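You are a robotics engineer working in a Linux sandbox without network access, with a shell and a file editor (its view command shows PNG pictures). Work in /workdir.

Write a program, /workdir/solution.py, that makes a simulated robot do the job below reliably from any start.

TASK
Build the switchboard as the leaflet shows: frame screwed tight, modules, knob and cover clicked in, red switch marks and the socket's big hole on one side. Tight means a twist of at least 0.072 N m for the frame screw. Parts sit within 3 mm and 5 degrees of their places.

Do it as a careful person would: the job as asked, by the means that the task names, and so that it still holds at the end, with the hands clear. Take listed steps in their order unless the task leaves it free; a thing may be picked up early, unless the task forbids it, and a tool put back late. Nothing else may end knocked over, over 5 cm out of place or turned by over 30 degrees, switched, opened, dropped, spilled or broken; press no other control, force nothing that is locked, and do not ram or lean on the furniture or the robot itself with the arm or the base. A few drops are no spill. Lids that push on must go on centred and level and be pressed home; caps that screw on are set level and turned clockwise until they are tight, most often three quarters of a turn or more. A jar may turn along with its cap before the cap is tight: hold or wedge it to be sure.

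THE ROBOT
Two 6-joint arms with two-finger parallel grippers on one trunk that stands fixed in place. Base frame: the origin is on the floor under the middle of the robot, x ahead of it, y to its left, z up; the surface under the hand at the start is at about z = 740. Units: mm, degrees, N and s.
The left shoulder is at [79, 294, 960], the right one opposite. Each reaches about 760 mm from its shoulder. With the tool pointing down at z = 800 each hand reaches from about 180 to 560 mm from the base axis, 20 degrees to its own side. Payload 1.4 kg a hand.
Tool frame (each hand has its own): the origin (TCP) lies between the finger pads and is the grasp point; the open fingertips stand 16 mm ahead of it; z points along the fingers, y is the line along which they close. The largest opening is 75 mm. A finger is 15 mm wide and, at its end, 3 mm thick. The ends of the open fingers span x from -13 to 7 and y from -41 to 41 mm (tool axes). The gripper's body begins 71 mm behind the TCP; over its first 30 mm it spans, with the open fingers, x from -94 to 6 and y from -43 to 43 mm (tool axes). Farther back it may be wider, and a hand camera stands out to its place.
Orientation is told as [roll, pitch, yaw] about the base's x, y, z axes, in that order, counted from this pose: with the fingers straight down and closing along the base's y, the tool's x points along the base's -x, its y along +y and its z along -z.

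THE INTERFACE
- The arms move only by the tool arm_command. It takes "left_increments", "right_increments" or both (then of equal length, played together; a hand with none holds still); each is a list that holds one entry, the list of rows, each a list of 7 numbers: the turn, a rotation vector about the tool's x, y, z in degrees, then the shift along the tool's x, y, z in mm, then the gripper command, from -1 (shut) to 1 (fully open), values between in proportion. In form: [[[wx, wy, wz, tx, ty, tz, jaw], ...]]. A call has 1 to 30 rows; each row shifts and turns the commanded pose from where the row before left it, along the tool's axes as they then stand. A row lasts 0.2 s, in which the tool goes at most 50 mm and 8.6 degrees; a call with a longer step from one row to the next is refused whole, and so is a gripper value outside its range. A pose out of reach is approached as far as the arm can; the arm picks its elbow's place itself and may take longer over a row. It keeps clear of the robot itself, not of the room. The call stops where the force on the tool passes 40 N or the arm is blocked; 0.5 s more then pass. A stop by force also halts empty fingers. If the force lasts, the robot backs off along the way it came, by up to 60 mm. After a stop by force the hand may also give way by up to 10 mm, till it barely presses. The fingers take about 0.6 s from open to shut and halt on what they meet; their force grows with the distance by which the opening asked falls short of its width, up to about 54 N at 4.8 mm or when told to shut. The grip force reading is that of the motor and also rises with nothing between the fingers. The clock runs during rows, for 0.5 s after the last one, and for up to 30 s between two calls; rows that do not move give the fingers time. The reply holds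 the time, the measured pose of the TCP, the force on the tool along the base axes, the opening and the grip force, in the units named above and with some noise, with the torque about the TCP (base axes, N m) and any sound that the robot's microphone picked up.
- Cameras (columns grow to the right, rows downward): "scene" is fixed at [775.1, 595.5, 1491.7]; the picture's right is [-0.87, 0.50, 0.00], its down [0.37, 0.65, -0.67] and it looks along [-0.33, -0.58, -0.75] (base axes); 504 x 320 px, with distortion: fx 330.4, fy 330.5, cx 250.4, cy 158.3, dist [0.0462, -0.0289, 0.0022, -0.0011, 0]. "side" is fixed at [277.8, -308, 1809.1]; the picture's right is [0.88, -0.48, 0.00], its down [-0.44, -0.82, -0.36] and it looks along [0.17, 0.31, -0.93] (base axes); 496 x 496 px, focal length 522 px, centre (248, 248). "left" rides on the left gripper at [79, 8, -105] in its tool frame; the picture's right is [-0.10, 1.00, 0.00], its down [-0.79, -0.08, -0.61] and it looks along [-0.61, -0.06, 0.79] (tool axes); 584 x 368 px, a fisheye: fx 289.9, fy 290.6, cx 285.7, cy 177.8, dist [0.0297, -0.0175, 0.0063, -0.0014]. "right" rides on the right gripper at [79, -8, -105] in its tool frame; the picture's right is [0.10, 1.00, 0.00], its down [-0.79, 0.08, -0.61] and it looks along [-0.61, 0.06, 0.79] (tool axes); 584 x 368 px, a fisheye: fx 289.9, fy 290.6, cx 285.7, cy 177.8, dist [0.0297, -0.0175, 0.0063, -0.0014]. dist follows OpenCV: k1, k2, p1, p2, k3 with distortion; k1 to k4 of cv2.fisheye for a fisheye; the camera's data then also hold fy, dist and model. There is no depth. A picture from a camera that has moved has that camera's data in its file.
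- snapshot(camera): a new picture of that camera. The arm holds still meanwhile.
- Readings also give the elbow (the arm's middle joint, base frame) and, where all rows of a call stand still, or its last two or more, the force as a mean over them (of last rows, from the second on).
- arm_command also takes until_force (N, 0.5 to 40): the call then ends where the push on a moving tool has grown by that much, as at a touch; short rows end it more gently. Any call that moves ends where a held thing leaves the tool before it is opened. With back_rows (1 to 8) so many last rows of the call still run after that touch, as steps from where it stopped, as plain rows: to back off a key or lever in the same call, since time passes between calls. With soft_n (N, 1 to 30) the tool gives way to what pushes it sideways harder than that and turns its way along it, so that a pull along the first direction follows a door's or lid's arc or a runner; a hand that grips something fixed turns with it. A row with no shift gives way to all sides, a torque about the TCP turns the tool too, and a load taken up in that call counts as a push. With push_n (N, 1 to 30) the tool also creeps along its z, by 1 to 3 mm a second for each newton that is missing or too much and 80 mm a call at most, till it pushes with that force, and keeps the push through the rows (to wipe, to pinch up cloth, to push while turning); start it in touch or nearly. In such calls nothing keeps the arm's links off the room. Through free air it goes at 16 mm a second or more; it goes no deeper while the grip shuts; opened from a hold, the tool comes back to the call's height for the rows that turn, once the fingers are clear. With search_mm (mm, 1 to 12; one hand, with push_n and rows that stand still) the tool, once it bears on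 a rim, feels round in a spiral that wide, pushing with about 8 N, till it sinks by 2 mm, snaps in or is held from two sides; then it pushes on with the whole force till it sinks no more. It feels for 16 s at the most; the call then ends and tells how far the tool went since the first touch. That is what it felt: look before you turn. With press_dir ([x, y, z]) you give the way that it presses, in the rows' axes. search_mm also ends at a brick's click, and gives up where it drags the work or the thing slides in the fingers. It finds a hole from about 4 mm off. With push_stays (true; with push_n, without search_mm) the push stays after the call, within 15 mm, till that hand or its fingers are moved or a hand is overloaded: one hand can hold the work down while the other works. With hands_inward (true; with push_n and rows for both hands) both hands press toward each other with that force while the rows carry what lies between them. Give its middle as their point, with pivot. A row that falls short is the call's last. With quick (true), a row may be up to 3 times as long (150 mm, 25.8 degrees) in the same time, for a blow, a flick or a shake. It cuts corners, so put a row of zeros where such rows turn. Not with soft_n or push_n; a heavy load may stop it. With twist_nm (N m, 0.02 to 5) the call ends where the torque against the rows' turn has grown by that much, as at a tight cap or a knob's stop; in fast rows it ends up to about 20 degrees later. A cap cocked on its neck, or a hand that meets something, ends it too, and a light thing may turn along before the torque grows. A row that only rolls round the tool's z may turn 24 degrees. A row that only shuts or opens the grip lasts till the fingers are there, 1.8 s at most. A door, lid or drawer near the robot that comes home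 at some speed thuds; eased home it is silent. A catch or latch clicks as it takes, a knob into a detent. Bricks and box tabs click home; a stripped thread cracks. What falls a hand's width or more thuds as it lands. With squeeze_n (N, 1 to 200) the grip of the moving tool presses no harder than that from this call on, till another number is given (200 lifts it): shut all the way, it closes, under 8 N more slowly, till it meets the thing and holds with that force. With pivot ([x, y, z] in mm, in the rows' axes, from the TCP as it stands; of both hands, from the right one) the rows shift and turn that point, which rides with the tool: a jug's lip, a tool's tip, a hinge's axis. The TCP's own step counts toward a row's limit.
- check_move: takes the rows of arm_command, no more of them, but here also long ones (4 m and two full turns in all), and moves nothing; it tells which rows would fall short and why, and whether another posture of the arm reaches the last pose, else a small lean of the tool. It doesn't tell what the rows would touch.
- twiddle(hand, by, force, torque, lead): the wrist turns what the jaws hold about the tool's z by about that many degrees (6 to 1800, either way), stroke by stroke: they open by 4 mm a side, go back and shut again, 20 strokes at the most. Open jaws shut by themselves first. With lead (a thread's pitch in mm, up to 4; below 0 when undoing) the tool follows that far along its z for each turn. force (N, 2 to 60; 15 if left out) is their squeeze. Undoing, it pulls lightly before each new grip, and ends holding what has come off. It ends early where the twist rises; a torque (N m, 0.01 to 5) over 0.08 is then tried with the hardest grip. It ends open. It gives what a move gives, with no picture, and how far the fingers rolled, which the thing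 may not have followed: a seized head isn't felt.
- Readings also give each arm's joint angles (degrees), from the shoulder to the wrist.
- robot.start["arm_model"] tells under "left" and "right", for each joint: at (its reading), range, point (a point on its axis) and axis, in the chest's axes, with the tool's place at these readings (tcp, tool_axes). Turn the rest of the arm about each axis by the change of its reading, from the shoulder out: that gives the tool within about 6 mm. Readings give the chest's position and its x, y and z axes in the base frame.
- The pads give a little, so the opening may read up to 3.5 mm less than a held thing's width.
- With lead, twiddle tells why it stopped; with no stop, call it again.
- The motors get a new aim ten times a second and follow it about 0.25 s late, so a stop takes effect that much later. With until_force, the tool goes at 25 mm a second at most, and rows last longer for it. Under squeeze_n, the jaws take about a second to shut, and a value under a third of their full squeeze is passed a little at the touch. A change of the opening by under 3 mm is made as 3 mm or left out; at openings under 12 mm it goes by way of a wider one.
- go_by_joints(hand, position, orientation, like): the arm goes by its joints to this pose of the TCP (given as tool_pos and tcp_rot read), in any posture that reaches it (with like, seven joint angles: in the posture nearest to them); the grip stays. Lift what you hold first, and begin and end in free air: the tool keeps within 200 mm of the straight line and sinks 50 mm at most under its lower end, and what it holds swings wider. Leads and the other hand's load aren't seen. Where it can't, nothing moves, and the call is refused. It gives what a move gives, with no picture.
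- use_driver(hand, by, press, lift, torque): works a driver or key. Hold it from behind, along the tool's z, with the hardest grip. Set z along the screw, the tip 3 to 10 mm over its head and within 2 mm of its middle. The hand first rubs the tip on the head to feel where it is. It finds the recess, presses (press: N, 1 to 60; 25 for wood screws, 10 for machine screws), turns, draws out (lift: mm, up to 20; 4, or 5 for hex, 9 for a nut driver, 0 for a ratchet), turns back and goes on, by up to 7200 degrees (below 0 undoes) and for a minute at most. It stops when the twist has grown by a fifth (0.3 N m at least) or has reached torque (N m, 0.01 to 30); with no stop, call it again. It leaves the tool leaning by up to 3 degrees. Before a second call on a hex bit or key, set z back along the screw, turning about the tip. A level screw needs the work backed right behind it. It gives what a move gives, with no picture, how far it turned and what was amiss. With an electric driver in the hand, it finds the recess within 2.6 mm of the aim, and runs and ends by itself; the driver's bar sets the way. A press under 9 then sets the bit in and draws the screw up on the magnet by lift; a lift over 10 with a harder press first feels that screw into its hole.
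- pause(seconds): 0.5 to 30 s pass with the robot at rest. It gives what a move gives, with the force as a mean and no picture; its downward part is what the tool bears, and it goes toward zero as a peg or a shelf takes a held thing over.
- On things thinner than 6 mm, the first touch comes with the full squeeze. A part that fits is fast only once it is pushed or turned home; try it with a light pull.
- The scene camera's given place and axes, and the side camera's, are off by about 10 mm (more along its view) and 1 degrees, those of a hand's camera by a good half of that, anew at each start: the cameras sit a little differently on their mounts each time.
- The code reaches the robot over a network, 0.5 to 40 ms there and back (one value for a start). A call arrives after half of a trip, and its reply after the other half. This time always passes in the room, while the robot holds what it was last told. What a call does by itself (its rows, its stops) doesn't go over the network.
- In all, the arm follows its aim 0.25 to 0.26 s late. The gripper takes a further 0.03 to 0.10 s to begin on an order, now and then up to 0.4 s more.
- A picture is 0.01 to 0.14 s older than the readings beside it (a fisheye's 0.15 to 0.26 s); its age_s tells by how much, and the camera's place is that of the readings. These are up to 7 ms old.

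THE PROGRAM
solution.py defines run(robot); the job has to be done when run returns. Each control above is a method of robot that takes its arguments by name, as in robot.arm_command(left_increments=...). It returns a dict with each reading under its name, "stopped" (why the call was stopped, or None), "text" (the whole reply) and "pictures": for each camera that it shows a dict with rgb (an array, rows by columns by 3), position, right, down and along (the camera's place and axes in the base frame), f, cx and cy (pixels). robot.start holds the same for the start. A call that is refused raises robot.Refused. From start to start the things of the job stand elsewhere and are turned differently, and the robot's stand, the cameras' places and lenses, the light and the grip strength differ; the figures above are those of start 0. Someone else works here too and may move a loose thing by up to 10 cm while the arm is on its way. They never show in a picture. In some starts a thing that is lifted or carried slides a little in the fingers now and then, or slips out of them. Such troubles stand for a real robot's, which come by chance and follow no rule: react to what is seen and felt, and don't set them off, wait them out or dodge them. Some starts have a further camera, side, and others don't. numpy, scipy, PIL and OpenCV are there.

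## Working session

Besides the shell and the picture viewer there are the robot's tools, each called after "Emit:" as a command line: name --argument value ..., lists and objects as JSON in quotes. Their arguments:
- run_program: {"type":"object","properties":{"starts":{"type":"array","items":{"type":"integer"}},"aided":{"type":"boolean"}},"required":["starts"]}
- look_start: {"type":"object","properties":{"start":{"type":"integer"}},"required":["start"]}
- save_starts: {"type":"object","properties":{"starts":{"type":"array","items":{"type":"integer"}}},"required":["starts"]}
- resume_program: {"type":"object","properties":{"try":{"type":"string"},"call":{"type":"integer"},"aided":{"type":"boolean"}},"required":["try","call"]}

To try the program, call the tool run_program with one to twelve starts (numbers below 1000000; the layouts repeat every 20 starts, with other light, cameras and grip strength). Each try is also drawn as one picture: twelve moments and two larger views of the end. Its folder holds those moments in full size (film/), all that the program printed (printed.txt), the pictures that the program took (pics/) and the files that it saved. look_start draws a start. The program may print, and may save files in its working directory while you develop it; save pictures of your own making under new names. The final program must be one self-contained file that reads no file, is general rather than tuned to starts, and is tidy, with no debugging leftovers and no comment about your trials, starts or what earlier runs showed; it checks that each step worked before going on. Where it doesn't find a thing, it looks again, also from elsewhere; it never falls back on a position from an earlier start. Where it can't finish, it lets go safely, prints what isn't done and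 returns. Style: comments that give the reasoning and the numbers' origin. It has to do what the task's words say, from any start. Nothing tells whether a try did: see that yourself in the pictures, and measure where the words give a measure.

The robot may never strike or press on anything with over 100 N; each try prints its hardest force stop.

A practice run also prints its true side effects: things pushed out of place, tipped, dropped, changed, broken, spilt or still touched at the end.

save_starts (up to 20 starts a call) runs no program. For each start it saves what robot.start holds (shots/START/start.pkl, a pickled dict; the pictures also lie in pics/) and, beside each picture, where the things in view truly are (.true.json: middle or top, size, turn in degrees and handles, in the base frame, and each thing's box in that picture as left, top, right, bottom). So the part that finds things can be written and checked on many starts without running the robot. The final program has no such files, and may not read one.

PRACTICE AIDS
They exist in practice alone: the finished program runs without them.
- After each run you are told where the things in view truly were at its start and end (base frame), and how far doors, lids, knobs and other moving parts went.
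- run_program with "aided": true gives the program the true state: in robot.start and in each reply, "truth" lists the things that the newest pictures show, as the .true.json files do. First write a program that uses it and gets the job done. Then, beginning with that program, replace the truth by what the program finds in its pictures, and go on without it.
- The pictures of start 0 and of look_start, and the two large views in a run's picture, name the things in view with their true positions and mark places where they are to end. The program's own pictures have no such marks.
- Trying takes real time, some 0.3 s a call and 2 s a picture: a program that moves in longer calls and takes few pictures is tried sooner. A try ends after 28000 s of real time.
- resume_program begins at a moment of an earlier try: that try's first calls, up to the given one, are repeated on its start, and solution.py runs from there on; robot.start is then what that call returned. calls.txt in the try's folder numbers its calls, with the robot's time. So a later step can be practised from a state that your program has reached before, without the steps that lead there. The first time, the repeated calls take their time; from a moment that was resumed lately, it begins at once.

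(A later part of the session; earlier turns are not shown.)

```bash
cd /workdir; cat src/40_arm.py src/60_job.py
```

```text
# ----------------------------------------------------------------------------
# The arms
# ----------------------------------------------------------------------------

JOINTS = [0, 1, 3, 4, 5, 6]  # the third of the seven entries is a fixed one
ROW_SHIFT, ROW_TURN = 48.0, 8.3  # a little under what one row may do
WIDE_OPEN = 75.0

# What puts the true tool off its reading, and about how much of it there is.
OFFSETS, SAG, FOOT, TOOL, LOCAL = (slice(0, 6), slice(6, 9), slice(9, 15), slice(15, 21),
                                   slice(21, 27))
LOCAL_SIGMAS = (0.9, 0.9, 0.9, 0.2, 0.2, 0.2)
ERROR_SIGMAS = ((1.5, 1.5, 2, 3, 3, 3)      # the joints' zeros
                + (1, 1, 1)                 # shoulder, elbow and wrist bend under their load
                + (8, 8, 8, 0.7, 0.7, 1.5)    # the arm's foot
                + (2, 2, 2, 1, 1, 1)        # the hand on the wrist
                + LOCAL_SIGMAS)             # the rest, which holds only near the last look
LOCAL_RANGE = 150.0  # mm; a degree of turn counts as 3 mm


def hand_axes(lean, yaw=0.0):
    """Tool axes with the fingers leaning that far forward, then turned about the vertical."""
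    return turn((0, 0, yaw)) @ turn((0, -lean, 0)) @ FINGERS_DOWN


class Chain:
    """An arm's kinematics, from the model that the robot gives."""

    def __init__(self, start, name):
        model = start['arm_model'][name]
        chest = pose(start['chest position'], np.array(start['chest axes']).T)
        self.given = np.array(model['at'])[JOINTS]
        self.low, self.high = np.array(model['range'])[JOINTS].T
        self.points = apply(chest, model['point'])[JOINTS]
        axes = (np.array(model['axis']) @ chest[:3, :3].T)[JOINTS]
        self.axes = axes / np.linalg.norm(axes, axis=1)[:, None]
        tool_axes = Rotation.from_matrix(np.array(model['tool_axes']).T).as_matrix()
        self.tool = chest @ pose(model['tcp'], tool_axes)

    def forward(self, joints):
        """The tool's pose, and its shift (mm) and turn for a degree of each joint."""
        frame, points, axes = np.eye(4), [], []
        for point, axis, angle in zip(self.points, self.axes, joints - self.given):
            points.append(apply(frame, point))
            axes.append(frame[:3, :3] @ axis)
            rotation = turn(axis * angle)
            frame = frame @ pose(point - rotation @ point, rotation)
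        tool = frame @ self.tool
        return tool, np.c_[np.radians(np.cross(axes, tool[:3, 3] - points)), axes].T

    def solve(self, goal, joints, forward=None):
        """Joint angles for a pose by damped least squares, and the mm they miss it by."""
        weight = np.array([1, 1, 1, 3, 3, 3.0])
        for _ in range(60):
            tool, gains = (forward or self.forward)(joints)
            miss = np.r_[goal[:3, 3] - tool[:3, 3], angles(goal[:3, :3] @ tool[:3, :3].T)] * weight
            if norm(miss) < 0.02:
                break
            gains = gains * weight[:, None]
            step = gains.T @ np.linalg.solve(gains @ gains.T + 0.01 * np.eye(6), miss)
            joints = np.clip(joints + step * min(1, 15 / np.abs(step).max()), self.low, self.high)
        return joints, norm(miss)


class Arm:
    """One arm.  Its methods take and give true poses; what is off in the readings is learnt
    from the hand camera and kept in error."""

    def __init__(self, robot, name):
        self.robot, self.name = robot, name
        self.side = 1 if name == 'left' else -1
        self.chain = Chain(robot.start, name)
        self.error = np.zeros(len(ERROR_SIGMAS))
        self.jaw = 1.0
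        self.held = None
        self.parked = False
        self.take(robot.start)
        self.aim = self.reading      # the commanded pose, which the soft arm trails
        self.looked_at = self.reading
        self.given_mount = inverse(self.reading) @ Picture(robot.start['pictures'][name]).pose
        self.mount = self.given_mount

    def take(self, reply):
        def value(key):
            return np.array(reply[f'{self.name}_{key}'], float)

        axes = Rotation.from_euler('xyz', value('tcp_rot'), degrees=True).as_matrix()
        self.reading = pose(value('tool_pos'), axes @ FINGERS_DOWN)
        self.joints = self.chain.solve(self.reading, value('joint angles')[JOINTS])[0]
        self.width, self.force = float(value('grip_width')), value('force')
        self.reply = reply
        return reply

    # -- from joint readings to the true pose and back

    def nearness(self, reading):
        """How much of the local error, as last seen, still holds at that reading."""
        step = between(self.looked_at, reading)
        return np.exp(-(norm(step[:3]) + 3 * norm(step[3:])) / LOCAL_RANGE)

    def forward(self, joints, error=None):
        error = self.error if error is None else error
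        reading, gains = self.chain.forward(joints)
        true_joints = joints + error[OFFSETS]
        true_joints[1:4] -= error[SAG] * gains[2, 1:4] / 7  # 7 mm a degree: a lever of 400 mm
        tool, gains = self.chain.forward(true_joints)
        foot = pose(self.chain.points[0])
        tool = moved(foot, error[FOOT]) @ inverse(foot) @ tool
        return moved(tool, error[TOOL] + error[LOCAL] * self.nearness(reading)), gains

    @property
    def pose(self):
        return self.forward(self.joints)[0]

    def camera_gains(self):
        """How the camera's pose changes with each number in error."""
        camera = self.pose @ self.mount
        return np.stack([
            between(camera, self.forward(self.joints, self.error + 0.01 * step)[0] @ self.mount)
            for step in np.eye(len(self.error))], 1) / 0.01

    def joints_for(self, goal):
        """The joint readings at that true pose, or None if it is out of easy reach."""
        bearing = np.degrees(np.arctan2(*(goal[:3, 3] - self.chain.points[0])[1::-1]))
        guess = np.array([-self.side * bearing, 45, 80, 45, 90, 0])
        joints, miss = self.chain.solve(goal, guess, self.forward)
        room = np.minimum(joints - self.chain.low, self.chain.high - joints)
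        return joints if miss < 0.1 and room.min() > 2 else None

    def reading_for(self, goal):
        joints = self.joints_for(goal)
        if joints is None:
            raise Trouble(f'the {self.name} arm does not reach {goal[:3, 3].round().tolist()}')
        return self.chain.forward(joints)[0]

    # -- moving

    def send(self, aims, **options):
        """Command these poses, one a row."""
        for first in range(0, len(aims), 30):
            rows = []
            for aim in aims[first:first + 30]:
                step = between(self.aim, aim).round(1)  # the robot takes tenths
                rows.append([*step[3:].tolist(), *step[:3].tolist(), self.jaw])
                self.aim = moved(self.aim, step)
            self.take(self.robot.arm_command(**{f'{self.name}_increments': [rows]}, **options))
            if self.reply['stopped'] or 'push_n' in options:
                self.aim = self.reading
                break
        return self.reply

    @staticmethod
    def line(start, end, pace):
        """Poses from start to end, eased at both ends and about pace mm apart."""
        shift, twist = end[:3, 3] - start[:3, 3], between(start, end)[3:]
        count = int(np.ceil(max(1, norm(shift) / min(pace, ROW_SHIFT / 1.5),
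                                1.5 * norm(twist) / ROW_TURN)))
        t = np.arange(1, count + 1) / count
        return [pose(start[:3, 3] + s * shift, start[:3, :3] @ turn(s * twist))
                for s in t * t * (3 - 2 * t)]

    def move(self, *goals, pace=32.0, **options):
        """Go through these poses.  Friction leaves the tool up to 5 mm short."""
        aims = [self.aim]
        for goal in goals:
            aims += self.line(aims[-1], self.reading_for(goal), pace)
        return self.send(aims[1:], **options)

    def nudge(self, goal, pace=5.0, **options):
        """Go a short way to goal.  The aim keeps its lead, which friction will need again."""
        aim = self.reading_for(goal) @ inverse(self.reading) @ self.aim
        return self.send(self.line(self.aim, aim, pace), **options)

    def open_to(self, width):
        """Set the opening for the rows to come."""
        self.jaw = float(np.clip(2 * width / WIDE_OPEN - 1, -1, 1))

    def grip(self, width, **options):
        self.open_to(width)
        return self.send([self.aim] * 3, **options)

    def rest(self):
        """Stand still for a moment: a picture is up to a quarter of a second old."""
        return self.send([self.aim])

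    def picture(self):
        picture = Picture(self.robot.snapshot(camera=self.name)['pictures'][self.name])
        picture.pose, picture.mount, picture.width = self.pose @ self.mount, self.mount, self.width
        return picture


# ----------------------------------------------------------------------------
# The job
# ----------------------------------------------------------------------------

SMALL_THINGS = {'fuse': 1, 'indicator': 1, 'switch': 4, 'bell': 1, 'dimmer': 1, 'socket': 1,
                'knob': 1, 'block': 1}
LONG_THINGS = {'frame': 1, 'cover': 1}
CLEAR = BOARD_TOP + 72  # what travels at this height passes over the finished switchboard
LEANS = range(0, 50, 5)
HELD = spread(1.5, 1.5, 1.5, 2, 2, 2)  # how a thing shifts as the fingers close on it


def grasp(x, y, z, lean, yaw=0.0):
    """The tool's pose on a thing, with the middle between the fingertips at that point."""
    axes = hand_axes(lean, yaw)
    return pose(np.array([x, y, z]) - axes @ FINGER_TIP, axes)


def lowest(arm, tool):
    """The height of the lowest point of the fingers and of what they hold."""
    points = [FINGER_TIP]
    if arm.held is not None:
        shape = arm.held.shape
        points += list(apply(arm.held.grip, list(product(*zip(shape.least, shape.most)))))
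    return apply(tool, points)[:, 2].min()


class Job:
    def __init__(self, robot):
        self.robot = robot
        self.left, self.right = self.arms = Arm(robot, 'left'), Arm(robot, 'right')
        self.scene = Scene(self.arms)

    def one(self, kind):
        return self.scene.of_kind(kind)[0]

    # -- getting about

    def park(self, arm):
        self.travel(arm, pose((300, arm.side * 330, 930), hand_axes(0)), alone=False)
        arm.parked = True

    def travel(self, arm, goal, alone=True):
        """Rise, go across, and come down on goal."""
        for other in self.arms:
            if alone and other is not arm and not other.parked:
                self.park(other)
        arm.parked = False
        start = arm.pose
        rise, fall = (max(0.0, CLEAR - lowest(arm, tool)) for tool in (start, goal))
        way = [raised(start, rise)] * int(rise > 3) + [raised(goal, fall)] * int(fall > 3) + [goal]
        for _ in range(3):
            while way and not arm.move(way[0])['stopped']:
                way.pop(0)
        if way:
            raise Trouble(f'the {arm.name} arm was stopped: {arm.reply["stopped"]}')

    def stand_over(self, arm, x, y, z):
        """Bring the tool there, as upright as the arm's reach allows."""
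        lean = next((lean for lean in LEANS
                     if arm.joints_for(pose((x + 15, y, z), hand_axes(lean))) is not None), 45)
        self.travel(arm, pose((x, y, z), hand_axes(lean)))
        arm.rest()

    def survey(self):
        """Look over the board with both hands, and find the things and the cameras' errors."""
        pictures = []
        for arm in self.right, self.left:
            first = Picture(self.robot.start['pictures'][arm.name])
            first.width, own = arm.width, []
            # Different openings show the fingers against different things, and hide others.
            for x, y, z, width in ((440, 80, 920, 75), (450, 170, 910, 40), (460, 280, 910, 75),
                                   (560, 280, 855, 10)):
                arm.open_to(width)
                self.stand_over(arm, x, arm.side * y, z)
                own.append(arm.picture())
                if len(own) <= 2:
                    arm.mount = fit_mount([first] + own, arm.given_mount)
                picture = own[-1]
                picture.pose, picture.mount = arm.pose @ arm.mount, arm.mount
                if self.scene.things:
                    self.scene.look(arm, picture)
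                else:
                    self.scene.search_case(arm, picture)
                if self.scene.things:
                    self.scene.search([picture], SMALL_THINGS)
                    pictures.append(self.scene.look(arm, picture))
        self.scene.search(pictures, LONG_THINGS)

    # -- picking and placing

    def choose(self, arms, grips, *places):
        """The first grip, and an arm, with which a thing is reached at all these places."""
        for grip in grips:
            for arm in arms:
                tools = [place @ grip for place in places]
                tools += [raised(tool, CLEAR + 15 - BOARD_TOP) for tool in tools[:1]]
                tools += [raised(tool, 45) for tool in tools[1:-1]]
                if all(arm.joints_for(pose((12, 0, 0)) @ tool) is not None for tool in tools):
                    return arm, grip
        raise Trouble('no arm reaches both the part and its place')

    def close_in(self, arm, goal, heights):
        """Come down on a goal, which is asked for anew after a look from each height."""
        self.travel(arm, raised(goal(), heights[0] + 8))
        for height in heights:
            arm.nudge(raised(goal(), height))
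            arm.rest()
            self.scene.look(arm)

    def creep(self, arm, goal, heights):
        for height in heights:
            arm.nudge(raised(goal, height))

    def pick(self, arm, thing, grip, opening, squeeze):
        arm.open_to(opening)
        self.close_in(arm, lambda: thing.pose @ grip, (45, 20))
        self.creep(arm, thing.pose @ grip, (12, 6, 3, 1, 0))
        arm.grip(0, squeeze_n=squeeze)
        thing.grip, thing.grip_covariance = inverse(arm.pose) @ thing.pose, HELD
        arm.held = thing
        arm.move(raised(arm.pose, 25), pace=8)
        arm.rest()
        self.scene.look(arm)

    def release(self, arm, opening):
        thing, arm.held = arm.held, None
        thing.pose, thing.grip = arm.pose @ thing.grip, None
        self.scene.put(thing, HELD)
        arm.grip(opening)

    def seat_frame(self):
        frame, case = self.one('frame'), self.one('case')
        flip = 180 * (abs(between(case.pose, frame.pose)[5]) > 90)

        def place():
            return case.pose @ upright(0, 0, BOSS_TOP, flip)

        # The fingers go into the slots beside the middle one and close on its two ribs.
        arm, grip = self.choose(self.arms[::-1], [
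            grasp(-3 * np.cos(np.radians(yaw)), 0, 0.5, lean, yaw) for lean in LEANS for yaw in (0, 180)],
            frame.pose, place())
        self.pick(arm, frame, grip, 42, 40)
        self.close_in(arm, lambda: place() @ inverse(frame.grip), (30, 18))
        self.creep(arm, place() @ inverse(frame.grip), (15, 13, 11, 10, 9, 8, 7, 6, 5, 4, 3, 2, 1, 0))
        self.scene.look(arm)
        self.release(arm, 38)
        arm.move(raised(arm.pose, 35), pace=8)
        arm.rest()
        self.scene.look(arm)
```

```bash
cd /workdir; cat src/30_pictures.py
```

```text
# ----------------------------------------------------------------------------
# Pictures, and fitting shapes to their edges
# ----------------------------------------------------------------------------

def sample(image, pixels):
    """The image between its pixels."""
    flat = pixels.reshape(-1, 2).astype(np.float32)
    height, width = image.shape[:2]
    x, y = np.clip(flat[:, 0], 0, width - 1.001), np.clip(flat[:, 1], 0, height - 1.001)
    i, j = x.astype(int), y.astype(int)
    a, b = (x - i)[:, None], (y - j)[:, None]
    image = image.reshape(height, width, -1)
    values = ((image[j, i] * (1 - a) + image[j, i + 1] * a) * (1 - b)
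              + (image[j + 1, i] * (1 - a) + image[j + 1, i + 1] * a) * b)
    return values.reshape(pixels.shape[:-1] + image.shape[2:])


class Picture:
    """One picture with its lens.  pose is the camera's: x right, y down, z along the view."""

    def __init__(self, data):
        self.rgb = data['rgb']
        self.size = np.array(self.rgb.shape[1::-1])
        self.focus = np.array([data['f'], data.get('fy', data['f'])])
        self.centre = np.array([data['cx'], data['cy']])
        self.fisheye = data.get('model') == 'fisheye'
        self.dist = np.array(data.get('dist', np.zeros(5)), float)
        axes = Rotation.from_matrix(np.c_[data['right'], data['down'], data['along']])
        self.pose = pose(data['position'], axes.as_matrix())
        self.mount = None  # a hand camera's pose in its tool frame
        self.width = None  # and the opening of that hand
        smooth = cv2.GaussianBlur(self.rgb.astype(np.float32), (0, 0), 0.6)
        self.image = smooth @ OPPONENTS.T
        self.soft = cv2.GaussianBlur(self.image, (0, 0), 1.3)
        steps = self.image[::2, 2::2] - self.image[::2, :-2:2]
        self.grain = 0.5 * float(np.median(np.linalg.norm(steps, axis=2)))

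    def project(self, points, camera=None):
        camera = self.pose if camera is None else camera
        x, y, z = np.moveaxis((points - camera[:3, 3]) @ camera[:3, :3], -1, 0)
        k = self.dist
        if self.fisheye:
            radius = np.hypot(x, y) + 1e-9
            angle = np.arctan2(radius, z)
            gain = angle * np.polyval([*k[3::-1], 1], np.minimum(angle ** 2, 2.0)) / radius
            flat = x * gain, y * gain
        else:
            x, y = x / np.maximum(z, 1e-3), y / np.maximum(z, 1e-3)
            square = np.minimum(x * x + y * y, 1.5)
            gain = np.polyval([k[4], k[1], k[0], 1], square)
            flat = (x * gain + 2 * k[2] * x * y + k[3] * (square + 2 * x * x),
                    y * gain + 2 * k[3] * x * y + k[2] * (square + 2 * y * y))
        return np.stack(flat, -1) * self.focus + self.centre

    def rays(self, pixels):
        flat = (pixels - self.centre) / self.focus
        if self.fisheye:
            radius = np.linalg.norm(flat, axis=1) + 1e-12
            angle = radius
            for _ in range(4):
                angle = radius / np.polyval([*self.dist[3::-1], 1], angle ** 2)
            rays = np.c_[flat * (np.sin(angle) / radius)[:, None], np.cos(angle)]
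        else:
            if len(flat):
                flat = cv2.undistortPoints(flat[:, None], np.eye(3), self.dist)[:, 0]
            rays = np.c_[flat, np.ones(len(flat))]
            rays /= np.linalg.norm(rays, axis=1)[:, None]
        return rays @ self.pose[:3, :3].T

    def shows(self, pixels):
        """Which pixels lie in the picture; a fisheye's corners are black."""
        inside = ((pixels > 4) & (pixels < self.size - 5)).all(-1)
        if self.fisheye:
            inside &= np.linalg.norm((pixels - self.centre) / self.focus, axis=-1) < 1.02
        return inside

    def hand_distance(self, rays):
        if self.mount is None:
            return np.full(len(rays), np.inf)
        return hand_hit(self.pose @ inverse(self.mount), self.width, self.pose[:3, 3], rays)

    def cast(self, rays, things):
        """What each ray meets: distance, material and kind of face; -1 is the own hand."""
        distance = self.hand_distance(rays)
        material = np.where(np.isfinite(distance), -1, MATERIALS.index('board'))
        face = np.full(len(rays), TOP)
        for thing in things:
            found = thing.hit(self.pose[:3, 3], rays)
            nearer = found[0] < distance
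            for known, new in zip((distance, material, face), found):
                known[nearer] = new[nearer]
        return distance, material, face

    def slopes(self, pixels, normals, reach):
        """The colour's slope along each normal, every half pixel up to reach."""
        steps = np.arange(-reach - 1, reach + 1.25, 0.5)
        line = pixels[:, None] + steps[:, None] * normals[:, None]
        beside = (normals[:, ::-1] * [1, -1])[:, None]
        colour = sum(sample(self.image, line + k * beside) for k in (-1, 0, 1)) / 3
        return steps[1:-1], colour[:, 2:] - colour[:, :-2]


def peaks(steps, values, keep=4):
    """Places and heights of the highest maxima in each row, by a parabola through three."""
    a, b, c = values[:, :-2], values[:, 1:-1], values[:, 2:]
    heights = np.where((b > a) & (b >= c) & (b > 0), b, 0)
    places = steps[1:-1] + 0.25 * (a - c) / np.minimum(a - 2 * b + c, -1e-6)
    best = np.argsort(-heights, 1)[:, :keep]
    heights = np.take_along_axis(heights, best, 1)
    return np.where(heights > 0, np.take_along_axis(places, best, 1), 0), heights


def nearest_peak(offsets, strengths, sigma):
    """A soft choice among each row's peaks: the likely offset, and its support."""
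    weights = strengths * np.exp(-0.5 * (offsets / sigma) ** 2)
    support = weights.sum(1)
    return (weights * offsets).sum(1) / (support + 1e-12), support


class Outline:
    """The edge points of one thing that a picture should show, about gap pixels apart."""

    def __init__(self, picture, thing, scene, gap=2.5, most=450):
        self.picture, self.thing = picture, thing
        eye = picture.pose[:3, 3]
        points, tangents = thing.shape.edges(apply(inverse(thing.pose), eye))
        world = apply(thing.pose, points)
        pixels = picture.project(world)
        along = picture.project(apply(thing.pose, points + 0.1 * tangents)) - pixels
        scale = np.linalg.norm(along, axis=1) / 0.1 + 1e-9
        walked = np.cumsum(np.minimum(1, scale * thing.shape.pitch / gap))
        use = np.flatnonzero(picture.shows(pixels) & (np.diff(np.floor(walked), prepend=0) > 0))
        distance = np.linalg.norm(world[use] - eye, axis=1)
        rays = (world[use] - eye) / distance[:, None]
        use = use[picture.cast(rays, scene)[0] > distance - 0.4]
        if len(use) > most:
            use = use[np.linspace(0, len(use) - 1, most).astype(int)]
        pixels, normals = pixels[use], along[use, ::-1] * [10, -10] / scale[use, None]

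        # What lies on either side tells whether the edge shows and which way the colour steps.
        beside = pixels + np.array([0.9, -0.9, 2.6, -2.6])[:, None, None] * normals
        _, material, face = picture.cast(picture.rays(beside.reshape(-1, 2)), scene)
        material, face = material.reshape(4, -1), face.reshape(4, -1)
        colour = shaded(material, face)
        step = (colour[0] - colour[1]) @ OPPONENTS.T
        foot = (material[0] != material[1]) & (face[:2] != TOP).any(0)
        step[foot, 0] *= 0.3  # shadows gather at the foot of a side
        size = np.linalg.norm(step, axis=1) + 1e-9
        signed = (size > 15) & (material[:2] != STEEL).all(0)
        # A bevelled edge, or one of unknown sense, would be taken for a close neighbour.
        alone = ((material[:2] == material[2:]) & (face[:2] == face[2:])).all(0)
        differs = (material[0] != material[1]) | (face[0] != face[1])
        keep = (material[:2] >= 0).all(0) & np.where(alone, differs, signed & (material[:2] != BEVELLED).any(0))
        self.points, self.pixels, self.normals = points[use][keep], pixels[keep], normals[keep]
        self.signed, self.step = signed[keep], (step / size[:, None])[keep]
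        self.places = self.strengths = None

    def search(self, reach):
        """Collect the picture's edges within reach pixels of each point."""
        steps, slope = self.picture.slopes(self.pixels, self.normals, reach)
        slope = np.where(self.signed[:, None], np.einsum('ntc,nc->nt', slope, self.step),
                         np.linalg.norm(slope, axis=2))
        self.places, heights = peaks(steps, slope)
        heights = np.maximum(heights - self.picture.grain, 0)
        self.strengths = heights / (heights + 4)
        return self

    def match(self, sigma):
        now = self.picture.project(apply(self.thing.pose, self.points))
        shift = ((now - self.pixels) * self.normals).sum(1)
        return nearest_peak(self.places - shift[:, None], self.strengths, sigma)

    def matched(self):
        """Which points lie on an edge of the picture."""
        return self.match(0.7)[1] > 0.2

    def gains(self, frame):
        """How far each point crosses its edge for a step of the thing along frame's axes."""
        world = apply(self.thing.pose, self.points)
        pixels = self.picture.project(world)
        rates = np.stack([((self.picture.project(world + 0.01 * axis) - pixels)
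                           * self.normals).sum(1) / 0.01 for axis in frame[:3, :3].T], 1)
        return np.c_[rates, np.radians(np.cross(apply(inverse(frame), world), rates))]

    def gains_of(self, mover):
        """The same for a step of the thing itself or of the camera."""
        if mover is self.picture:
            return -self.gains(mover.pose)
        return self.gains(mover.pose) if mover is self.thing else np.zeros((len(self.points), 6))


def rough_fit(outlines, mover, covariance, count=2400):
    """Move a thing or a camera to the best of many poses drawn from its covariance.
    Returns how well the colours step across the edges then, from -1 to 1."""
    reach, total = 60, sum(outline.signed.sum() for outline in outlines)
    if total < 8:
        return 0.0
    gains, colour = [], []
    for outline in outlines:
        few = np.flatnonzero(outline.signed)[::1 + total // 300]
        line = (outline.pixels[few, None]
                + np.arange(-reach, reach + 1)[:, None] * outline.normals[few, None])
        gains.append(outline.gains_of(mover)[few])
        colour.append(np.einsum('ntc,nc->nt', sample(outline.picture.soft, line), outline.step[few]))
    gains, colour = np.vstack(gains), np.vstack(colour)
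    merit = np.pad(np.tanh((colour[:, 4:] - colour[:, :-4]) / 35), ((0, 0), (2, 2)))
    random = np.random.default_rng(0)
    root = np.linalg.cholesky(covariance)
    tries = random.standard_normal((count, 6))
    for scatter in (0.35, 0.2, 0.12, 0.07, 0.04, 0):
        at = np.clip(np.rint(tries @ (gains @ root).T) + reach, 0, 2 * reach).astype(int)
        score = merit[np.arange(len(gains)), at].mean(1) - 0.003 * (tries ** 2).sum(1)
        best = tries[np.argsort(-score)[:count // 30]]
        tries = np.repeat(best, 30, 0) + scatter * random.standard_normal((count, 6))
        tries[::30] = best
    mover.pose = moved(mover.pose, root @ best[0])
    return score.max()


def fine_fit(outlines, movers, priors, covariance, sigmas):
    """Gauss-Newton on the movers' poses, with a shrinking tolerance; returns their covariance."""
    stiffness = np.linalg.inv(covariance)
    for sigma in sigmas:
        normal = stiffness.copy()
        pull = -stiffness @ np.concatenate([between(p, m.pose) for p, m in zip(priors, movers)])
        for outline in outlines:
            offsets, support = outline.match(sigma)
            weights = support / (support + 0.15) / max(0.8, 0.7 * sigma) ** 2
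            # Points along an edge share their errors: many count for no more than sixty.
            weights *= 60 / (60 + len(weights))
            gains = np.hstack([outline.gains_of(mover) for mover in movers])
            normal += gains.T @ (gains * weights[:, None])
            pull += gains.T @ (weights * offsets)
        for mover, step in zip(movers, np.linalg.solve(normal, pull).reshape(-1, 6)):
            mover.pose = moved(mover.pose, step)
    return np.linalg.inv(normal)


def fit_mount(pictures, nominal):
    """Find a hand camera's true place from the fingers' outlines in its pictures."""
    corners = list(zip(FINGER_OUTLINE, FINGER_OUTLINE[1:], (20, 4, 2, 14, 20)))
    points = np.vstack([np.linspace(a, b, count + 2)[1:-1] for a, b, count in corners])
    tangents = np.vstack([np.tile((b - a) / norm(b - a), (count, 1)) for a, b, count in corners])
    sides = np.repeat(SIDES, len(points))[:, None]
    mirror = np.c_[np.ones_like(sides), sides, np.ones_like(sides)]

    def outline(picture, mount):
        places = np.tile(points + [0, picture.width / 2, 0], (2, 1)) * mirror
        pixels = picture.project(places, mount)
        along = picture.project(places + 0.1 * np.tile(tangents, (2, 1)) * mirror, mount) - pixels
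        outward = along[:, ::-1] * [1, -1] * sides / np.linalg.norm(along, axis=1)[:, None]
        return places, pixels, outward

    # The mount is off by some millimetres, more along the view, and by half a degree.
    # The fingers are darker than most else.
    across, along = np.arange(-15, 15.1, 1.5), np.arange(-28, 28.1, 2)
    shifts = np.stack(np.meshgrid(across, across, along), -1).reshape(-1, 3) @ nominal[:3, :3].T
    score = np.zeros(len(shifts))
    for picture in pictures:
        places, _, outward = outline(picture, nominal)
        pixels = picture.project(places[::2] - shifts[:, None], nominal)
        outside, inside = (sample(picture.soft[..., :1], pixels + side * outward[::2])
                           for side in (2, -2))
        score += np.tanh((outside - inside)[..., 0] / 20).mean(1)
    mount = pose(shifts[score.argmax()]) @ nominal
    stiffness = np.linalg.inv(spread(4, 4, 8, 0.45, 0.45, 0.45))
    for sigma in (3, 2, 2, 1.5, 1, 1, 0.7, 0.7):
        normal, pull = stiffness.copy(), -stiffness @ between(nominal, mount)
        for picture in pictures:
            places, pixels, outward = outline(picture, mount)
            steps, slope = picture.slopes(pixels, outward, 7)
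            offsets, heights = peaks(steps, slope[..., 0])
            offsets, support = nearest_peak(offsets, heights / (heights + 8), sigma)
            weights = support / (support + 0.1) / 0.6 ** 2
            gains = np.stack([((picture.project(places, moved(mount, 0.01 * step)) - pixels)
                               * outward).sum(1) / 0.01 for step in np.eye(6)], 1)
            normal += gains.T @ (gains * weights[:, None])
            pull += gains.T @ (weights * offsets)
        mount = moved(mount, np.linalg.solve(normal, pull))
    return mount
```

```bash
cd /workdir; cat src/50_scene.py; cat dev/shim.py dev/x.py; cat dev/fake.py | head -120; ls runs
```

```text
# ----------------------------------------------------------------------------
# What is known of the scene
# ----------------------------------------------------------------------------

# The table is at about 740 and the board is 8 mm thick.  An error here is harmless: it is
# taken up by the arms' feet, as all poses are measured against the things on the board.
BOARD_TOP = 748.0
AREA = (250, 800, -600, 600)  # x and y range in which the arms could get at anything
# For each kind: its material, the height of its broad top face, the height of the foot over
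# the board, and the turns and the shifts along y after which most of its edges still fit.
Looks = namedtuple('Looks', 'material top foot turns shifts', defaults=(0, (0,), (0,)))
LOOKS = {
    'case': Looks('teal', 39),
    'cover': Looks('teal', 9, 10, (0,), (0, -28, 28)),
    'frame': Looks('dark', FRAME_HEIGHT, 10, (0, 180), (0, -25, 25)),
    'bell': Looks('yellow', CAP_TOP),
    'indicator': Looks('red', CAP_TOP),
    'socket': Looks('white', CAP_TOP, 0, (0, 90, 180, 270)),
    'switch': Looks('white', CAP_TOP, 0, (0, 180)),
    'dimmer': Looks('grey', CAP_TOP, 0, (0, 90)),
    'knob': Looks('white', 14.3),
    'block': Looks('wood', 7.4),
    'fuse': Looks('dark', CAP_TOP),
}
STANDING = spread(4, 4, 0.2, 0.2, 0.2, 4)  # a thing just found, flat on the board
# The share of a thing's edges that a picture shows.  Chance gives about 0.2, a thing of a
# like shape up to 0.55.
SEEN, SURELY_SEEN = 0.45, 0.65
LIKE = 0.5  # the least correlation with its expected colours


class Thing:
    def __init__(self, kind, where):
        self.kind, self.shape, self.pose = kind, SHAPES[kind], where
        self.quality = 0.0  # of its fit in the last picture
        self.grip = self.grip_covariance = None  # while held: its pose in the tool frame

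    def hit(self, eye, rays):
        return self.shape.hit(apply(inverse(self.pose), eye), rays @ self.pose[:3, :3])

    def covers(self, points, margin=0.0):
        """Which points lie over or under the thing."""
        flat = apply(inverse(self.pose), points)[..., :2]
        return (np.abs(flat) < self.shape.most[:2] + margin).all(-1)


def log_colour(rgb):
    """Opponent colours of the logarithm: their differences stay the same in a shadow."""
    return np.log(np.asarray(rgb, np.float32) + 12) @ OPPONENTS.T


def likeness(pictures, thing, scene):
    """The correlation between the pictures and the colours expected on and round the thing."""
    corners = np.array(list(product(*zip(thing.shape.least - 3, thing.shape.most + 3))))
    sums = np.zeros(3)
    for picture in pictures:
        box = picture.project(apply(thing.pose, corners))
        low, high = np.clip([box.min(0), box.max(0)], 0, picture.size)
        gap = max(1.0, np.sqrt(np.prod(high - low) / 5000))
        pixels = np.stack(np.meshgrid(*map(np.arange, low, high, (gap, gap))), -1).reshape(-1, 2)
        pixels = pixels[picture.shows(pixels)]
        rays = picture.rays(pixels)
        distance, material, face = picture.cast(rays, scene)
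        own = thing.hit(picture.pose[:3, 3], rays)[0]
        use = np.isinf(distance) | (own <= distance)
        if (use & np.isfinite(own)).sum() >= 20:
            expected = log_colour(shaded(material[use], face[use]))
            seen = log_colour(sample(picture.rgb, pixels[use]))
            expected, seen = expected - expected.mean(0), seen - seen.mean(0)
            sums += gap ** 2 * np.array([(expected * seen).sum(), norm(expected) ** 2, norm(seen) ** 2])
    return float(sums[0] / np.sqrt(sums[1] * sums[2] + 1e-9))


class Plan:
    """A picture laid out as a map at any height, to search it for outlines."""

    CELL = 2.0

    def __init__(self, picture):
        self.picture, self.maps = picture, {}
        x, y = np.meshgrid(np.arange(*AREA[:2], self.CELL), np.arange(*AREA[2:], self.CELL),
                           indexing='ij')
        self.grid = np.stack([x, y, 0 * x], -1)
        width, height = picture.size
        coarse = np.stack(np.meshgrid(np.arange(0, width, 4.0), np.arange(0, height, 4.0)), -1)
        hand = np.isfinite(picture.hand_distance(picture.rays(coarse.reshape(-1, 2))))
        self.hand = hand.reshape(coarse.shape[:2]).astype(np.float32)
        self.colour = log_colour(cv2.GaussianBlur(picture.rgb, (0, 0), 0.7))

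    def at(self, z):
        """The map at that height; what the picture does not show is NaN."""
        if z not in self.maps:
            pixels = self.picture.project(self.grid + [0, 0, z])
            colour = sample(self.colour, pixels).astype(np.float32)
            colour[~self.picture.shows(pixels) | (sample(self.hand, pixels / 4)[..., 0] > 0.2)] = np.nan
            self.maps[z] = colour
        return self.maps[z]

    def candidates(self, kind, others, count):
        """Merit and pose of places where the colour steps all round as from board to thing."""
        looks, half = LOOKS[kind], SHAPES[kind].most[:2]
        foot = BOARD_TOP + looks.foot
        top, ground = self.at(foot + looks.top), self.at(foot)
        step = log_colour(COLOURS[looks.material]) - log_colour(COLOURS['board'])
        if len(SHAPES[kind].low):
            t = np.linspace(-0.8, 0.8, 5)[:, None]
            normals = np.repeat([(1, 0), (-1, 0), (0, 1), (0, -1)], len(t), 0)
            rim = (normals + np.tile(t, (4, 1)) * np.abs(normals[:, ::-1])) * half
            yaws = np.arange(-90, 90, min(10, np.degrees(4 / half.max())))
        else:
            t = np.linspace(0, 2 * np.pi, 20, endpoint=False)
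            normals = np.c_[np.cos(t), np.sin(t)]
            rim, yaws = normals * half, [0]

        # Until the camera is known, the map's scale may be off by some percent.
        depth = np.maximum(4, 0.07 * np.abs((rim * normals).sum(1)))[:, None]

        def agreement(seen):
            along = seen @ step / norm(step) ** 2
            across = np.linalg.norm(seen - along[..., None] * step, axis=-1) / norm(step)
            return np.clip(2 * along, -0.5, 1) * np.exp(-(across / (0.35 + 0.5 * np.abs(along))) ** 2)

        def merit(cells, yaw):
            rotation = turn((0, 0, yaw))[:2, :2]
            inner, outer = (
                np.rint((rim + side * depth * normals) @ rotation.T / self.CELL).astype(int)
                for side in SIDES)
            inner, outer = (tuple(np.clip(cells[:, None] + offsets, 0, np.array(top.shape[:2]) - 1).T)
                            for offsets in (inner, outer))
            # Toward the camera the thing's side shows, and the board begins at its foot.
            toward = self.picture.pose[:2, 3] - self.grid[inner][..., :2]
            facing = (toward * (normals @ rotation.T)[:, None]).sum(-1) > 0
            good = agreement(top[inner] - np.where(facing[..., None], ground[outer], top[outer]))
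            return np.where(np.isnan(good), 0.3, good).mean(0)

        # Only places that have more of the thing's colour than their surroundings are tried.
        size = half.min() / self.CELL
        shown = np.isfinite(top[..., :1]).astype(np.float32)
        around = cv2.blur(np.nan_to_num(top), (61, 61)) / (cv2.blur(shown, (61, 61))[..., None] + 1e-6)
        tint = np.nan_to_num(np.maximum(agreement(top - around), 0))
        tint = cv2.GaussianBlur(tint, (0, 0), size if half.max() > 100 else size / 2)
        for other in others:
            tint[other.covers(self.grid + [0, 0, foot], 4)] = 0
        stride = 2 if half.max() > 100 else 1
        tint = tint[::stride, ::stride]
        cells = stride * np.argwhere(tint > max(0.1, np.sort(tint, None)[-5000]))
        scores = np.array([merit(cells, yaw) for yaw in yaws]).reshape(len(yaws), -1)
        best, found = scores.max(0), []
        while len(found) < count and len(best) and best.max() > 0.35:
            k = best.argmax()
            near = np.linalg.norm(cells - cells[k], axis=1) * self.CELL < 1.5 * half.min()
            x, y, _ = self.grid[tuple(cells[near & (best > best[k] - 0.04)].T)].mean(0)
            found.append((best[k], upright(x, y, foot, yaws[scores[:, k].argmax()])))
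            best[near] = 0
        return found


def fit_alone(pictures, thing, scene, covariance, prior=None):
    """Fit one thing with the cameras taken as known.  Returns its new covariance."""
    prior = thing.pose if prior is None else prior
    for reach, sigmas in ((5, (2.5, 1.8, 1.3)), (3, (1.0, 0.8, 0.7))):
        outlines = [Outline(picture, thing, scene).search(reach) for picture in pictures]
        posterior = fine_fit(outlines, [thing], [prior], covariance, sigmas)
    matched = np.concatenate([outline.matched() for outline in outlines])
    thing.quality = float(matched.mean()) if len(matched) >= 12 else 0.0
    return posterior


class Scene:
    """The things' poses and the arms' errors, as one Kalman filter fed by the hand cameras."""

    def __init__(self, arms):
        self.arms, self.things = arms, []
        self.slots, self.covariance = {}, np.zeros((0, 0))
        for arm in arms:
            self.enter(arm, spread(*ERROR_SIGMAS))

    def enter(self, owner, covariance):
        """Start the bookkeeping on an arm or a thing, or start it afresh."""
        if owner not in self.slots:
            self.slots[owner] = len(self.covariance) + np.arange(len(covariance))
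            self.covariance = np.pad(self.covariance, (0, len(covariance)))
        slot = self.slots[owner]
        self.covariance[slot] = self.covariance[:, slot] = 0
        self.covariance[np.ix_(slot, slot)] = covariance

    def put(self, thing, covariance):
        if thing not in self.things:
            self.things.append(thing)
        self.enter(thing, covariance)
        return thing

    def loosen(self, things, covariance):
        """Allow that these things have moved together, along the first one's axes."""
        gains = np.vstack([
            np.stack([between(t.pose, moved(things[0].pose, 0.01 * step)
                              @ inverse(things[0].pose) @ t.pose) for step in np.eye(6)], 1) / 0.01
            for t in things])
        slot = np.concatenate([self.slots[t] for t in things])
        self.covariance[np.ix_(slot, slot)] += gains @ covariance @ gains.T

    def of_kind(self, kind):
        return [thing for thing in self.things if thing.kind == kind]

    def carry_along(self, arm, tool):
        if arm.held is not None:
            arm.held.pose = tool @ arm.held.grip

    def look(self, arm, picture=None):
        """Take a picture and correct the arm's error and the poses of all that it shows."""
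        picture = picture or arm.picture()
        local, keep = self.slots[arm][LOCAL], arm.nearness(arm.reading)
        arm.error[LOCAL] *= keep
        arm.looked_at = arm.reading
        self.covariance[local] *= keep
        self.covariance[:, local] *= keep
        self.covariance[np.ix_(local, local)] += (1.05 - keep ** 2) * spread(*LOCAL_SIGMAS)
        for each in self.arms:
            self.carry_along(each, each.pose)
        camera_gains = arm.camera_gains()
        priors = {picture: arm.pose @ arm.mount, **{thing: thing.pose for thing in self.things}}

        def link(things):
            """The matrix that takes the filter's state to the camera's and these things' steps."""
            matrix = np.zeros((6 + 6 * len(things), len(self.covariance)))
            matrix[:6, self.slots[arm]] = camera_gains
            for k, thing in enumerate(things, 1):
                matrix[6 * k:6 * k + 6, self.slots[thing]] = np.eye(6)
            covariance = matrix @ self.covariance @ matrix.T
            covariance[:6, :6] += spread(0.4, 0.4, 0.4, 0.15, 0.15, 0.15)  # the arm trembles
            return matrix, covariance

        def outlines(things, gap=2.5):
            self.carry_along(arm, picture.pose @ inverse(arm.mount))
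            found = [Outline(picture, thing, self.things, gap) for thing in things]
            return [outline for outline in found if len(outline.points) >= 30 / gap]

        def blur(found, mover, covariance):
            """By how many pixels the edges may be off."""
            gains = np.vstack([outline.gains_of(mover) for outline in found])
            return np.sqrt(np.mean((gains @ covariance * gains).sum(1)))

        for thing in self.things:
            thing.quality = 0.0
        found = outlines([thing for thing in self.things if thing.grip is None], 5)
        if found:
            covariance = link([])[1]
            for scale in (1.0, 0.4, 0.15):
                if blur(found, picture, covariance * scale) > 1.8:
                    rough_fit(found, picture, covariance * scale)
                    found = outlines([outline.thing for outline in found], 5)
        for outline in found:
            covariance = link([outline.thing])[1][6:, 6:]
            if blur([outline], outline.thing, covariance) > 2.5:
                rough_fit([outline], outline.thing, covariance, 900)
        for reach, sigmas, least in ((6, (3, 2, 1.5, 1), 0.3), (3, (1, 0.8, 0.7), SEEN), (0, (0.7,), 0)):
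            if reach:
                found = [outline.search(reach) for outline in outlines([o.thing for o in found])]
            movers = [picture] + [outline.thing for outline in found]
            matrix, prior = link(movers[1:])
            posterior = fine_fit(found, movers, [priors[m] for m in movers], prior, sigmas)
            for outline in found:
                outline.thing.quality = float(outline.matched().mean())
            found = [outline for outline in found if outline.thing.quality >= least]

        # The fit stands for a measurement; pass it on to all that is correlated with it.
        gain = self.covariance @ matrix.T @ np.linalg.inv(prior)
        change = gain @ np.concatenate([between(priors[m], m.pose) for m in movers])
        self.covariance -= gain @ (prior - posterior) @ gain.T
        self.covariance = (self.covariance + self.covariance.T) / 2
        for each in self.arms:
            each.error += change[self.slots[each]]
        for thing in self.things:
            thing.pose = moved(priors[thing], change[self.slots[thing]])

        tool = picture.pose @ inverse(arm.mount)
        self.carry_along(arm, tool)
        if arm.held is not None:
            held = arm.held
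            prior = held.pose
            rough_fit([Outline(picture, held, self.things)], held, held.grip_covariance, 900)
            covariance = fit_alone([picture], held, self.things, held.grip_covariance, prior)
            if held.quality >= SEEN:
                held.grip, held.grip_covariance = inverse(tool) @ held.pose, covariance
            self.carry_along(arm, arm.pose)
        return picture

    def spot(self, pictures, wanted, rough=False):
        """Things in the pictures that are not yet in the scene, up to a count for each kind."""
        plans, found = [Plan(picture) for picture in pictures], []
        for kind, count in wanted.items():
            covariance = STANDING + spread(0, 0, 0.2 * LOOKS[kind].foot, 0, 0, 0)
            if rough:  # the camera's own error shows as a raised or tilted thing
                covariance = spread(10, 10, 15, 3, 3, 3)
            guesses = [guess for plan in plans
                       for guess in plan.candidates(kind, self.things, count + 2)]
            tried = []
            for _, guess in sorted(guesses, key=lambda entry: -entry[0]):
                if len(tried) == count + 2 or any(norm((guess - t)[:3, 3]) < 12 for t in tried):
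                    continue
                tried.append(guess)
                for yaw, shift in product(LOOKS[kind].turns, LOOKS[kind].shifts):
                    thing = Thing(kind, moved(guess, (0, shift, 0, 0, 0, yaw)))
                    scene = self.things + [thing]
                    outlines = [Outline(picture, thing, scene, 4) for picture in pictures]
                    if rough_fit(outlines, thing, covariance, 1500) > 0.1:
                        fit_alone(pictures, thing, scene, covariance)
                    if thing.quality >= SURELY_SEEN:
                        like = likeness(pictures, thing, scene)
                        found += [(thing.quality + like, thing)] * (like >= LIKE)
        spotted = []
        for _, thing in sorted(found, key=lambda entry: -entry[0]):
            if (sum(other.kind == thing.kind for other in spotted) < wanted[thing.kind]
                    and not any(other.covers(thing.pose[:3, 3]) or thing.covers(other.pose[:3, 3])
                                for other in spotted)):
                spotted.append(thing)
        return spotted

    def missing(self, wanted):
        counts = {kind: count - len(self.of_kind(kind)) for kind, count in wanted.items()}
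        return {kind: count for kind, count in counts.items() if count > 0}

    def search(self, pictures, wanted):
        """Add those of the wanted things, a count for each kind, that the pictures show."""
        for thing in self.spot(pictures, self.missing(wanted)) if self.missing(wanted) else ():
            self.put(thing, spread(3, 3, 0.2 + 0.15 * LOOKS[thing.kind].foot, 0.2, 0.2, 2))

    def search_case(self, arm, picture):
        """The case comes first, as the cameras are located by it.  It lies between rails."""
        for case in self.spot([picture], {'case': 1}, rough=True):
            flat = upright(*case.pose[:2, 3], BOARD_TOP, yaw_of(case.pose))
            picture.pose, case.pose = flat @ inverse(case.pose) @ picture.pose, flat
            self.put(case, spread(0.1, 0.1, 0.1, 0.02, 0.02, 0.02))
            self.put(Thing('rails', flat), spread(1, 1, 0.1, 0.1, 0.1, 0.3))
            self.loosen(self.things, spread(20, 20, 0, 0, 0, 4))
            self.look(arm, picture)


# ---- dev shim: logging, overlays, checkpoints -------------------------------------------
import os, pickle, sys, io, time, traceback
np.set_printoptions(precision=1, suppress=True, linewidth=220)
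exec(open('/workdir/dev/viz.py').read())
LOG = open('log.txt', 'w'); os.makedirs('dbg', exist_ok=True)
def log(*a): print(*a, file=LOG, flush=True)
class Spy:
    def __init__(s, robot): s.r=robot; s.start=robot.start; s.Refused=robot.Refused; s.n=0; s.truth=None
    def __getattr__(s, name):
        f=getattr(s.r,name)
        def g(**kw):
            s.n+=1; r=f(**kw); s.last=r
            if r.get('truth'): s.truth=r['truth']
            if name not in ('arm_command','snapshot'): log(s.n,name,kw,'->',' | '.join(l for l in r['text'].split('\n') if not l.startswith(('left','right','chest'))))
            else:
                ex=[l for l in r['text'].split('\n') if l and not l.startswith(('left','right','chest','time_s','truth')) ] if name=='arm_command' else []
                if ex: log(s.n,'   TEXT',' | '.join(ex)[:400])
            return r
        return g
def true_of(spy,thing):
    tr=spy.truth; tr=tr.get('things',tr) if isinstance(tr,dict) else tr or []
    c=[t for t in tr if thing.kind in t['name'].split() and not(thing.kind=='dimmer' and 'knob' in t['name']) and not (thing.kind=='frame' and 'screw' in t['name'])]
    if c:
        t=min(c,key=lambda t:norm(np.array(t['centre'])-thing.pose[:3,3])); return f"true {t['centre']} yaw {t['yaw']} tilt {t['tilt']} z {t['foot_top_z']}"
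    return ''
def rel(scene,T):
    "pose in the true world's frame, by way of the case"
    c=scene.of_kind('case'); T=(upright(470,-75,748)@inverse(c[0].pose) if c else np.eye(4))@T
    return T
def show(T): return f'{T[:3,3]}{angles(T[:3,:3])}'
_send,_nudge,_look=Arm.send,Arm.nudge,Scene.look
def send(self,aims,**o):
    sent=aims[-1]; r=_send(self,aims,**o)
    T=rel(JOB.scene,self.pose); miss=''
    if getattr(self,'_goal',None) is not None:
        G=self._goal; P=self.pose; miss=f'miss {P[:3,3]-G[:3,3]}{angles(P[:3,:3]@G[:3,:3].T)}'; self._goal=None
    log(self.robot.n,self.name[0],len(aims),f'tip {apply(T,FINGER_TIP)} lag {sent[:3,3]-self.reading[:3,3]} F {self.force} Tz {r[self.name+"_wrist_torque"][2]} w {self.width} g {r[self.name+"_finger_force"]}',miss,o or '')
    DATA.append((self.robot.n,self.name,self.chain.solve(sent,self.joints)[0],self.joints,self.chain.forward(self.joints)[1],self.force,np.array(r[self.name+'_wrist_torque']),all(norm(between(aims[0],x))<.01 for x in aims)))
    return r
DATA=[]
def nudge(self,goal,*a,**o): self._goal=goal; return _nudge(self,goal,*a,**o)
def look(self,arm,picture=None):
    b=arm.pose; old={t:t.pose for t in self.things}; g=arm.held.grip if arm.held else None
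    P=_look(self,arm,picture); n=arm.robot.n
    log(n,'LOOK',arm.name,between(b,arm.pose),' '.join(f'{t.kind[:3]}:{t.quality:.1f}' for t in self.things if t.quality>0))
    for t in self.things:
        if t is arm.held: log('     held',t.kind,'%.2f'%t.quality,'dgrip',between(g,t.grip),show(rel(self,t.pose)),true_of(arm.robot,t))
        elif t.grip is None and norm(between(old[t],t.pose)[:5])>0.8: log('     moved',t.kind,between(old[t],t.pose),show(rel(self,t.pose)),true_of(arm.robot,t))
    keep=Picture.__new__(Picture); keep.__dict__={k:v for k,v in P.__dict__.items() if k not in('image','soft')}
    pickle.dump((keep.__dict__,[(t.kind,t.pose) for t in self.things]),open(f'dbg/{n:04d}.pkl','wb'))
    return P
Arm.send,Arm.nudge,Scene.look=send,nudge,look
class _P(pickle.Pickler):
    def persistent_id(s,o):
        if isinstance(o,Spy): return ('spy',0)
        if isinstance(o,Shape): return ('shape',[k for k,v in SHAPES.items() if v is o][0])
        if isinstance(o,type) and o.__name__ in ('Job','Arm','Scene','Thing','Chain','Picture') : return ('class',o.__name__)
def checkpoint(name):
    _P(open(f'{name}.ck','wb')).dump((JOB,JOB.robot.n)); log('CHECKPOINT',name,JOB.robot.n); print('ck',name,JOB.robot.n,end='; ')
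def restore(spy,path):
    class U(pickle.Unpickler):
        def persistent_load(s,p): return spy if p[0]=='spy' else SHAPES[p[1]] if p[0]=='shape' else globals()[p[1]]
    job,spy.n=U(open(path,'rb')).load(); return job
def run(robot):
    global JOB
    spy=Spy(robot); t0=time.time()
    JOB=restore(spy,'/workdir/runs/'+RESUME) if RESUME else Job(spy)
    try: steps(JOB)
    except Exception: s=traceback.format_exc(); log(s); print(s[-500:])
    pickle.dump(DATA,open('data.pkl','wb')); print('real %.0f s'%(time.time()-t0))
RESUME='015_start0/in.ck'
def steps(job):
    a=job.right; sc=job.scene; frame=job.one('frame'); scr=a.held; case=job.one('case')
    hole=lambda z: frame.pose@upright(0,-HOLE_Y,FRAME_HEIGHT+z)
    a.aim=pose((-3,0,-22))@a.reading
    a.move(raised(a.pose,0)); job.release(a,22); a.move(raised(a.pose,25),pace=8); a.rest(); a.aim=raised(a.reading,4)
    sc.loosen([case,frame],spread(1,1,0,0,0,.2))
    scr.pose=hole(-13); sc.put(scr,spread(.5,.5,2,1,1,.1)); sc.look(a)
    def tell(): log('scr',show(rel(sc,scr.pose)),true_of(a.robot,scr),'frame',show(rel(sc,frame.pose)))
    tell()
    goal=lambda yaw,z=1.0: hole(0)@upright(0,0,0,yaw)@grasp(-2.5,0,z,0)
    ok=[y for y in range(-140,141,5) if a.joints_for(goal(y)) is not None]; log('yaws',ok[0],ok[-1],len(ok))
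    hi,lo=ok[-1]-5,ok[0]+5
    def arc(y0,y1,z0,z1):
        n=int(np.ceil(abs(y1-y0)/8)); off=a.aim[:3,3]-a.reading[:3,3]
        return [a.reading_for(goal(y,z)) for y,z in zip(np.linspace(y0,y1,n+1)[1:],np.linspace(z0,z1,n+1)[1:])]
    job.close_in(a,lambda:goal(lo),(25,)); a.send(arc(lo,0,25,25)); a.rest(); sc.look(a); a.send(arc(0,hi,25,25)); a.rest(); sc.look(a); tell()
    checkpoint('grip')
    for k in range(4):
        job.creep(a,goal(hi),(8,3,1,0) if k==0 else (2,0,0))
        a.grip(0,squeeze_n=15)
        a.send(arc(hi,lo,1,0.6)); log('   end',between(goal(lo,.6),a.pose))
        a.grip(22)
        a.send(arc(lo,hi,4,4)); log('   back',between(goal(hi,4),a.pose))
        a.rest(); sc.loosen([case,frame,scr],spread(.7,.7,0,0,0,.2)); sc.loosen([scr],spread(.1,.1,.7,.1,.1,.1)); sc.look(a); tell()
    checkpoint('t4')
"offline kinematic stand-in: python3 dev/fake.py [start]"
import sys,pickle,runpy,os,numpy as np
sys.path.insert(0,'/workdir/dev')
import lib
from scipy.spatial.transform import Rotation
class Fake:
    class Refused(Exception): pass
    def __init__(s,n):
        s.start=pickle.load(open(f'/workdir/shots/{n}/start.pkl','rb')); s.r={k:v for k,v in s.start.items() if k!='pictures'}; s.r.setdefault('text',''); s.r.setdefault('stopped',None)
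        s.arms={a:lib.Arm(s,a) for a in ('left','right')}; s.t=0
    def arm_command(s,**kw):
        for a,A in s.arms.items():
            rows=kw.get(a+'_increments')
            if not rows: continue
            T=A.reading; q=A.joints; assert len(rows[0])<=30
            for r in rows[0]:
                assert np.linalg.norm(r[:3])<=8.6 and np.linalg.norm(r[3:6])<=50,r
                T=lib.moved(T,np.r_[r[3:6],r[:3]]); q,e=A.chain.solve(T,q)
                if e>1: print('SHORT',a,T[:3,3],e)
            s.r=dict(s.r); s.r[a+'_tool_pos']=T[:3,3]; s.r[a+'_tcp_rot']=Rotation.from_matrix(T[:3,:3]@lib.FINGERS_DOWN).as_euler('xyz',degrees=True)
            s.r[a+'_joint angles']=np.insert(q,2,0); s.r[a+'_grip_width']=(r[6]+1)*37.5; A.take(s.r)
        return s.r
    def snapshot(s,camera): return dict(pictures=s.start['pictures'],text='')
    def pause(s,seconds): return s.r
    def twiddle(s,**k): return s.r
if __name__=='__main__':
    os.chdir('/tmp'); G={'__name__':'sol'}; exec(compile(open('/workdir/solution.py').read(),'/workdir/solution.py','exec'),G)
    from s4 import TRUE
    def look(self,arm,picture=None):
        for t in self.things: t.quality=0.9
        if arm.held: self.carry_along(arm,arm.pose)
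        return picture or arm.picture()
    def case(self,arm,p):
        for k,x,y,z in TRUE: self.put(G['Thing'](k,lib.upright(x,y,z)),lib.spread(1,1,1,1,1,1))
    G['_look']=look; G['Scene'].search_case=case; G['fit_mount']=lambda p,m:m
    F=Fake(int(sys.argv[1]) if sys.argv[1:] else 0)
    if G.get('RESUME'):
        j=G['restore'](G['Spy'](F),'/workdir/runs/'+G['RESUME'])
        for a in j.arms: F.r={**F.r,**{k:v for k,v in a.reply.items() if k.startswith(a.name)}}; F.arms[a.name].chain=a.chain; F.arms[a.name].take(F.r)
    G['run'](F); print('fake ok')
002_start0
003_start0
004_start0
004_start1
004_start2
005_start3
006_start3
007_start3
008_start3
009_start0
009_start10
009_start13
009_start14
009_start17
009_start18
009_start2
009_start4
009_start5
009_start7
010_start0
010_start10
010_start13
010_start17
010_start2
010_start5
011_start0
012_start0
013_start0
014_start0
015_start0
016_start0
017_start0
```

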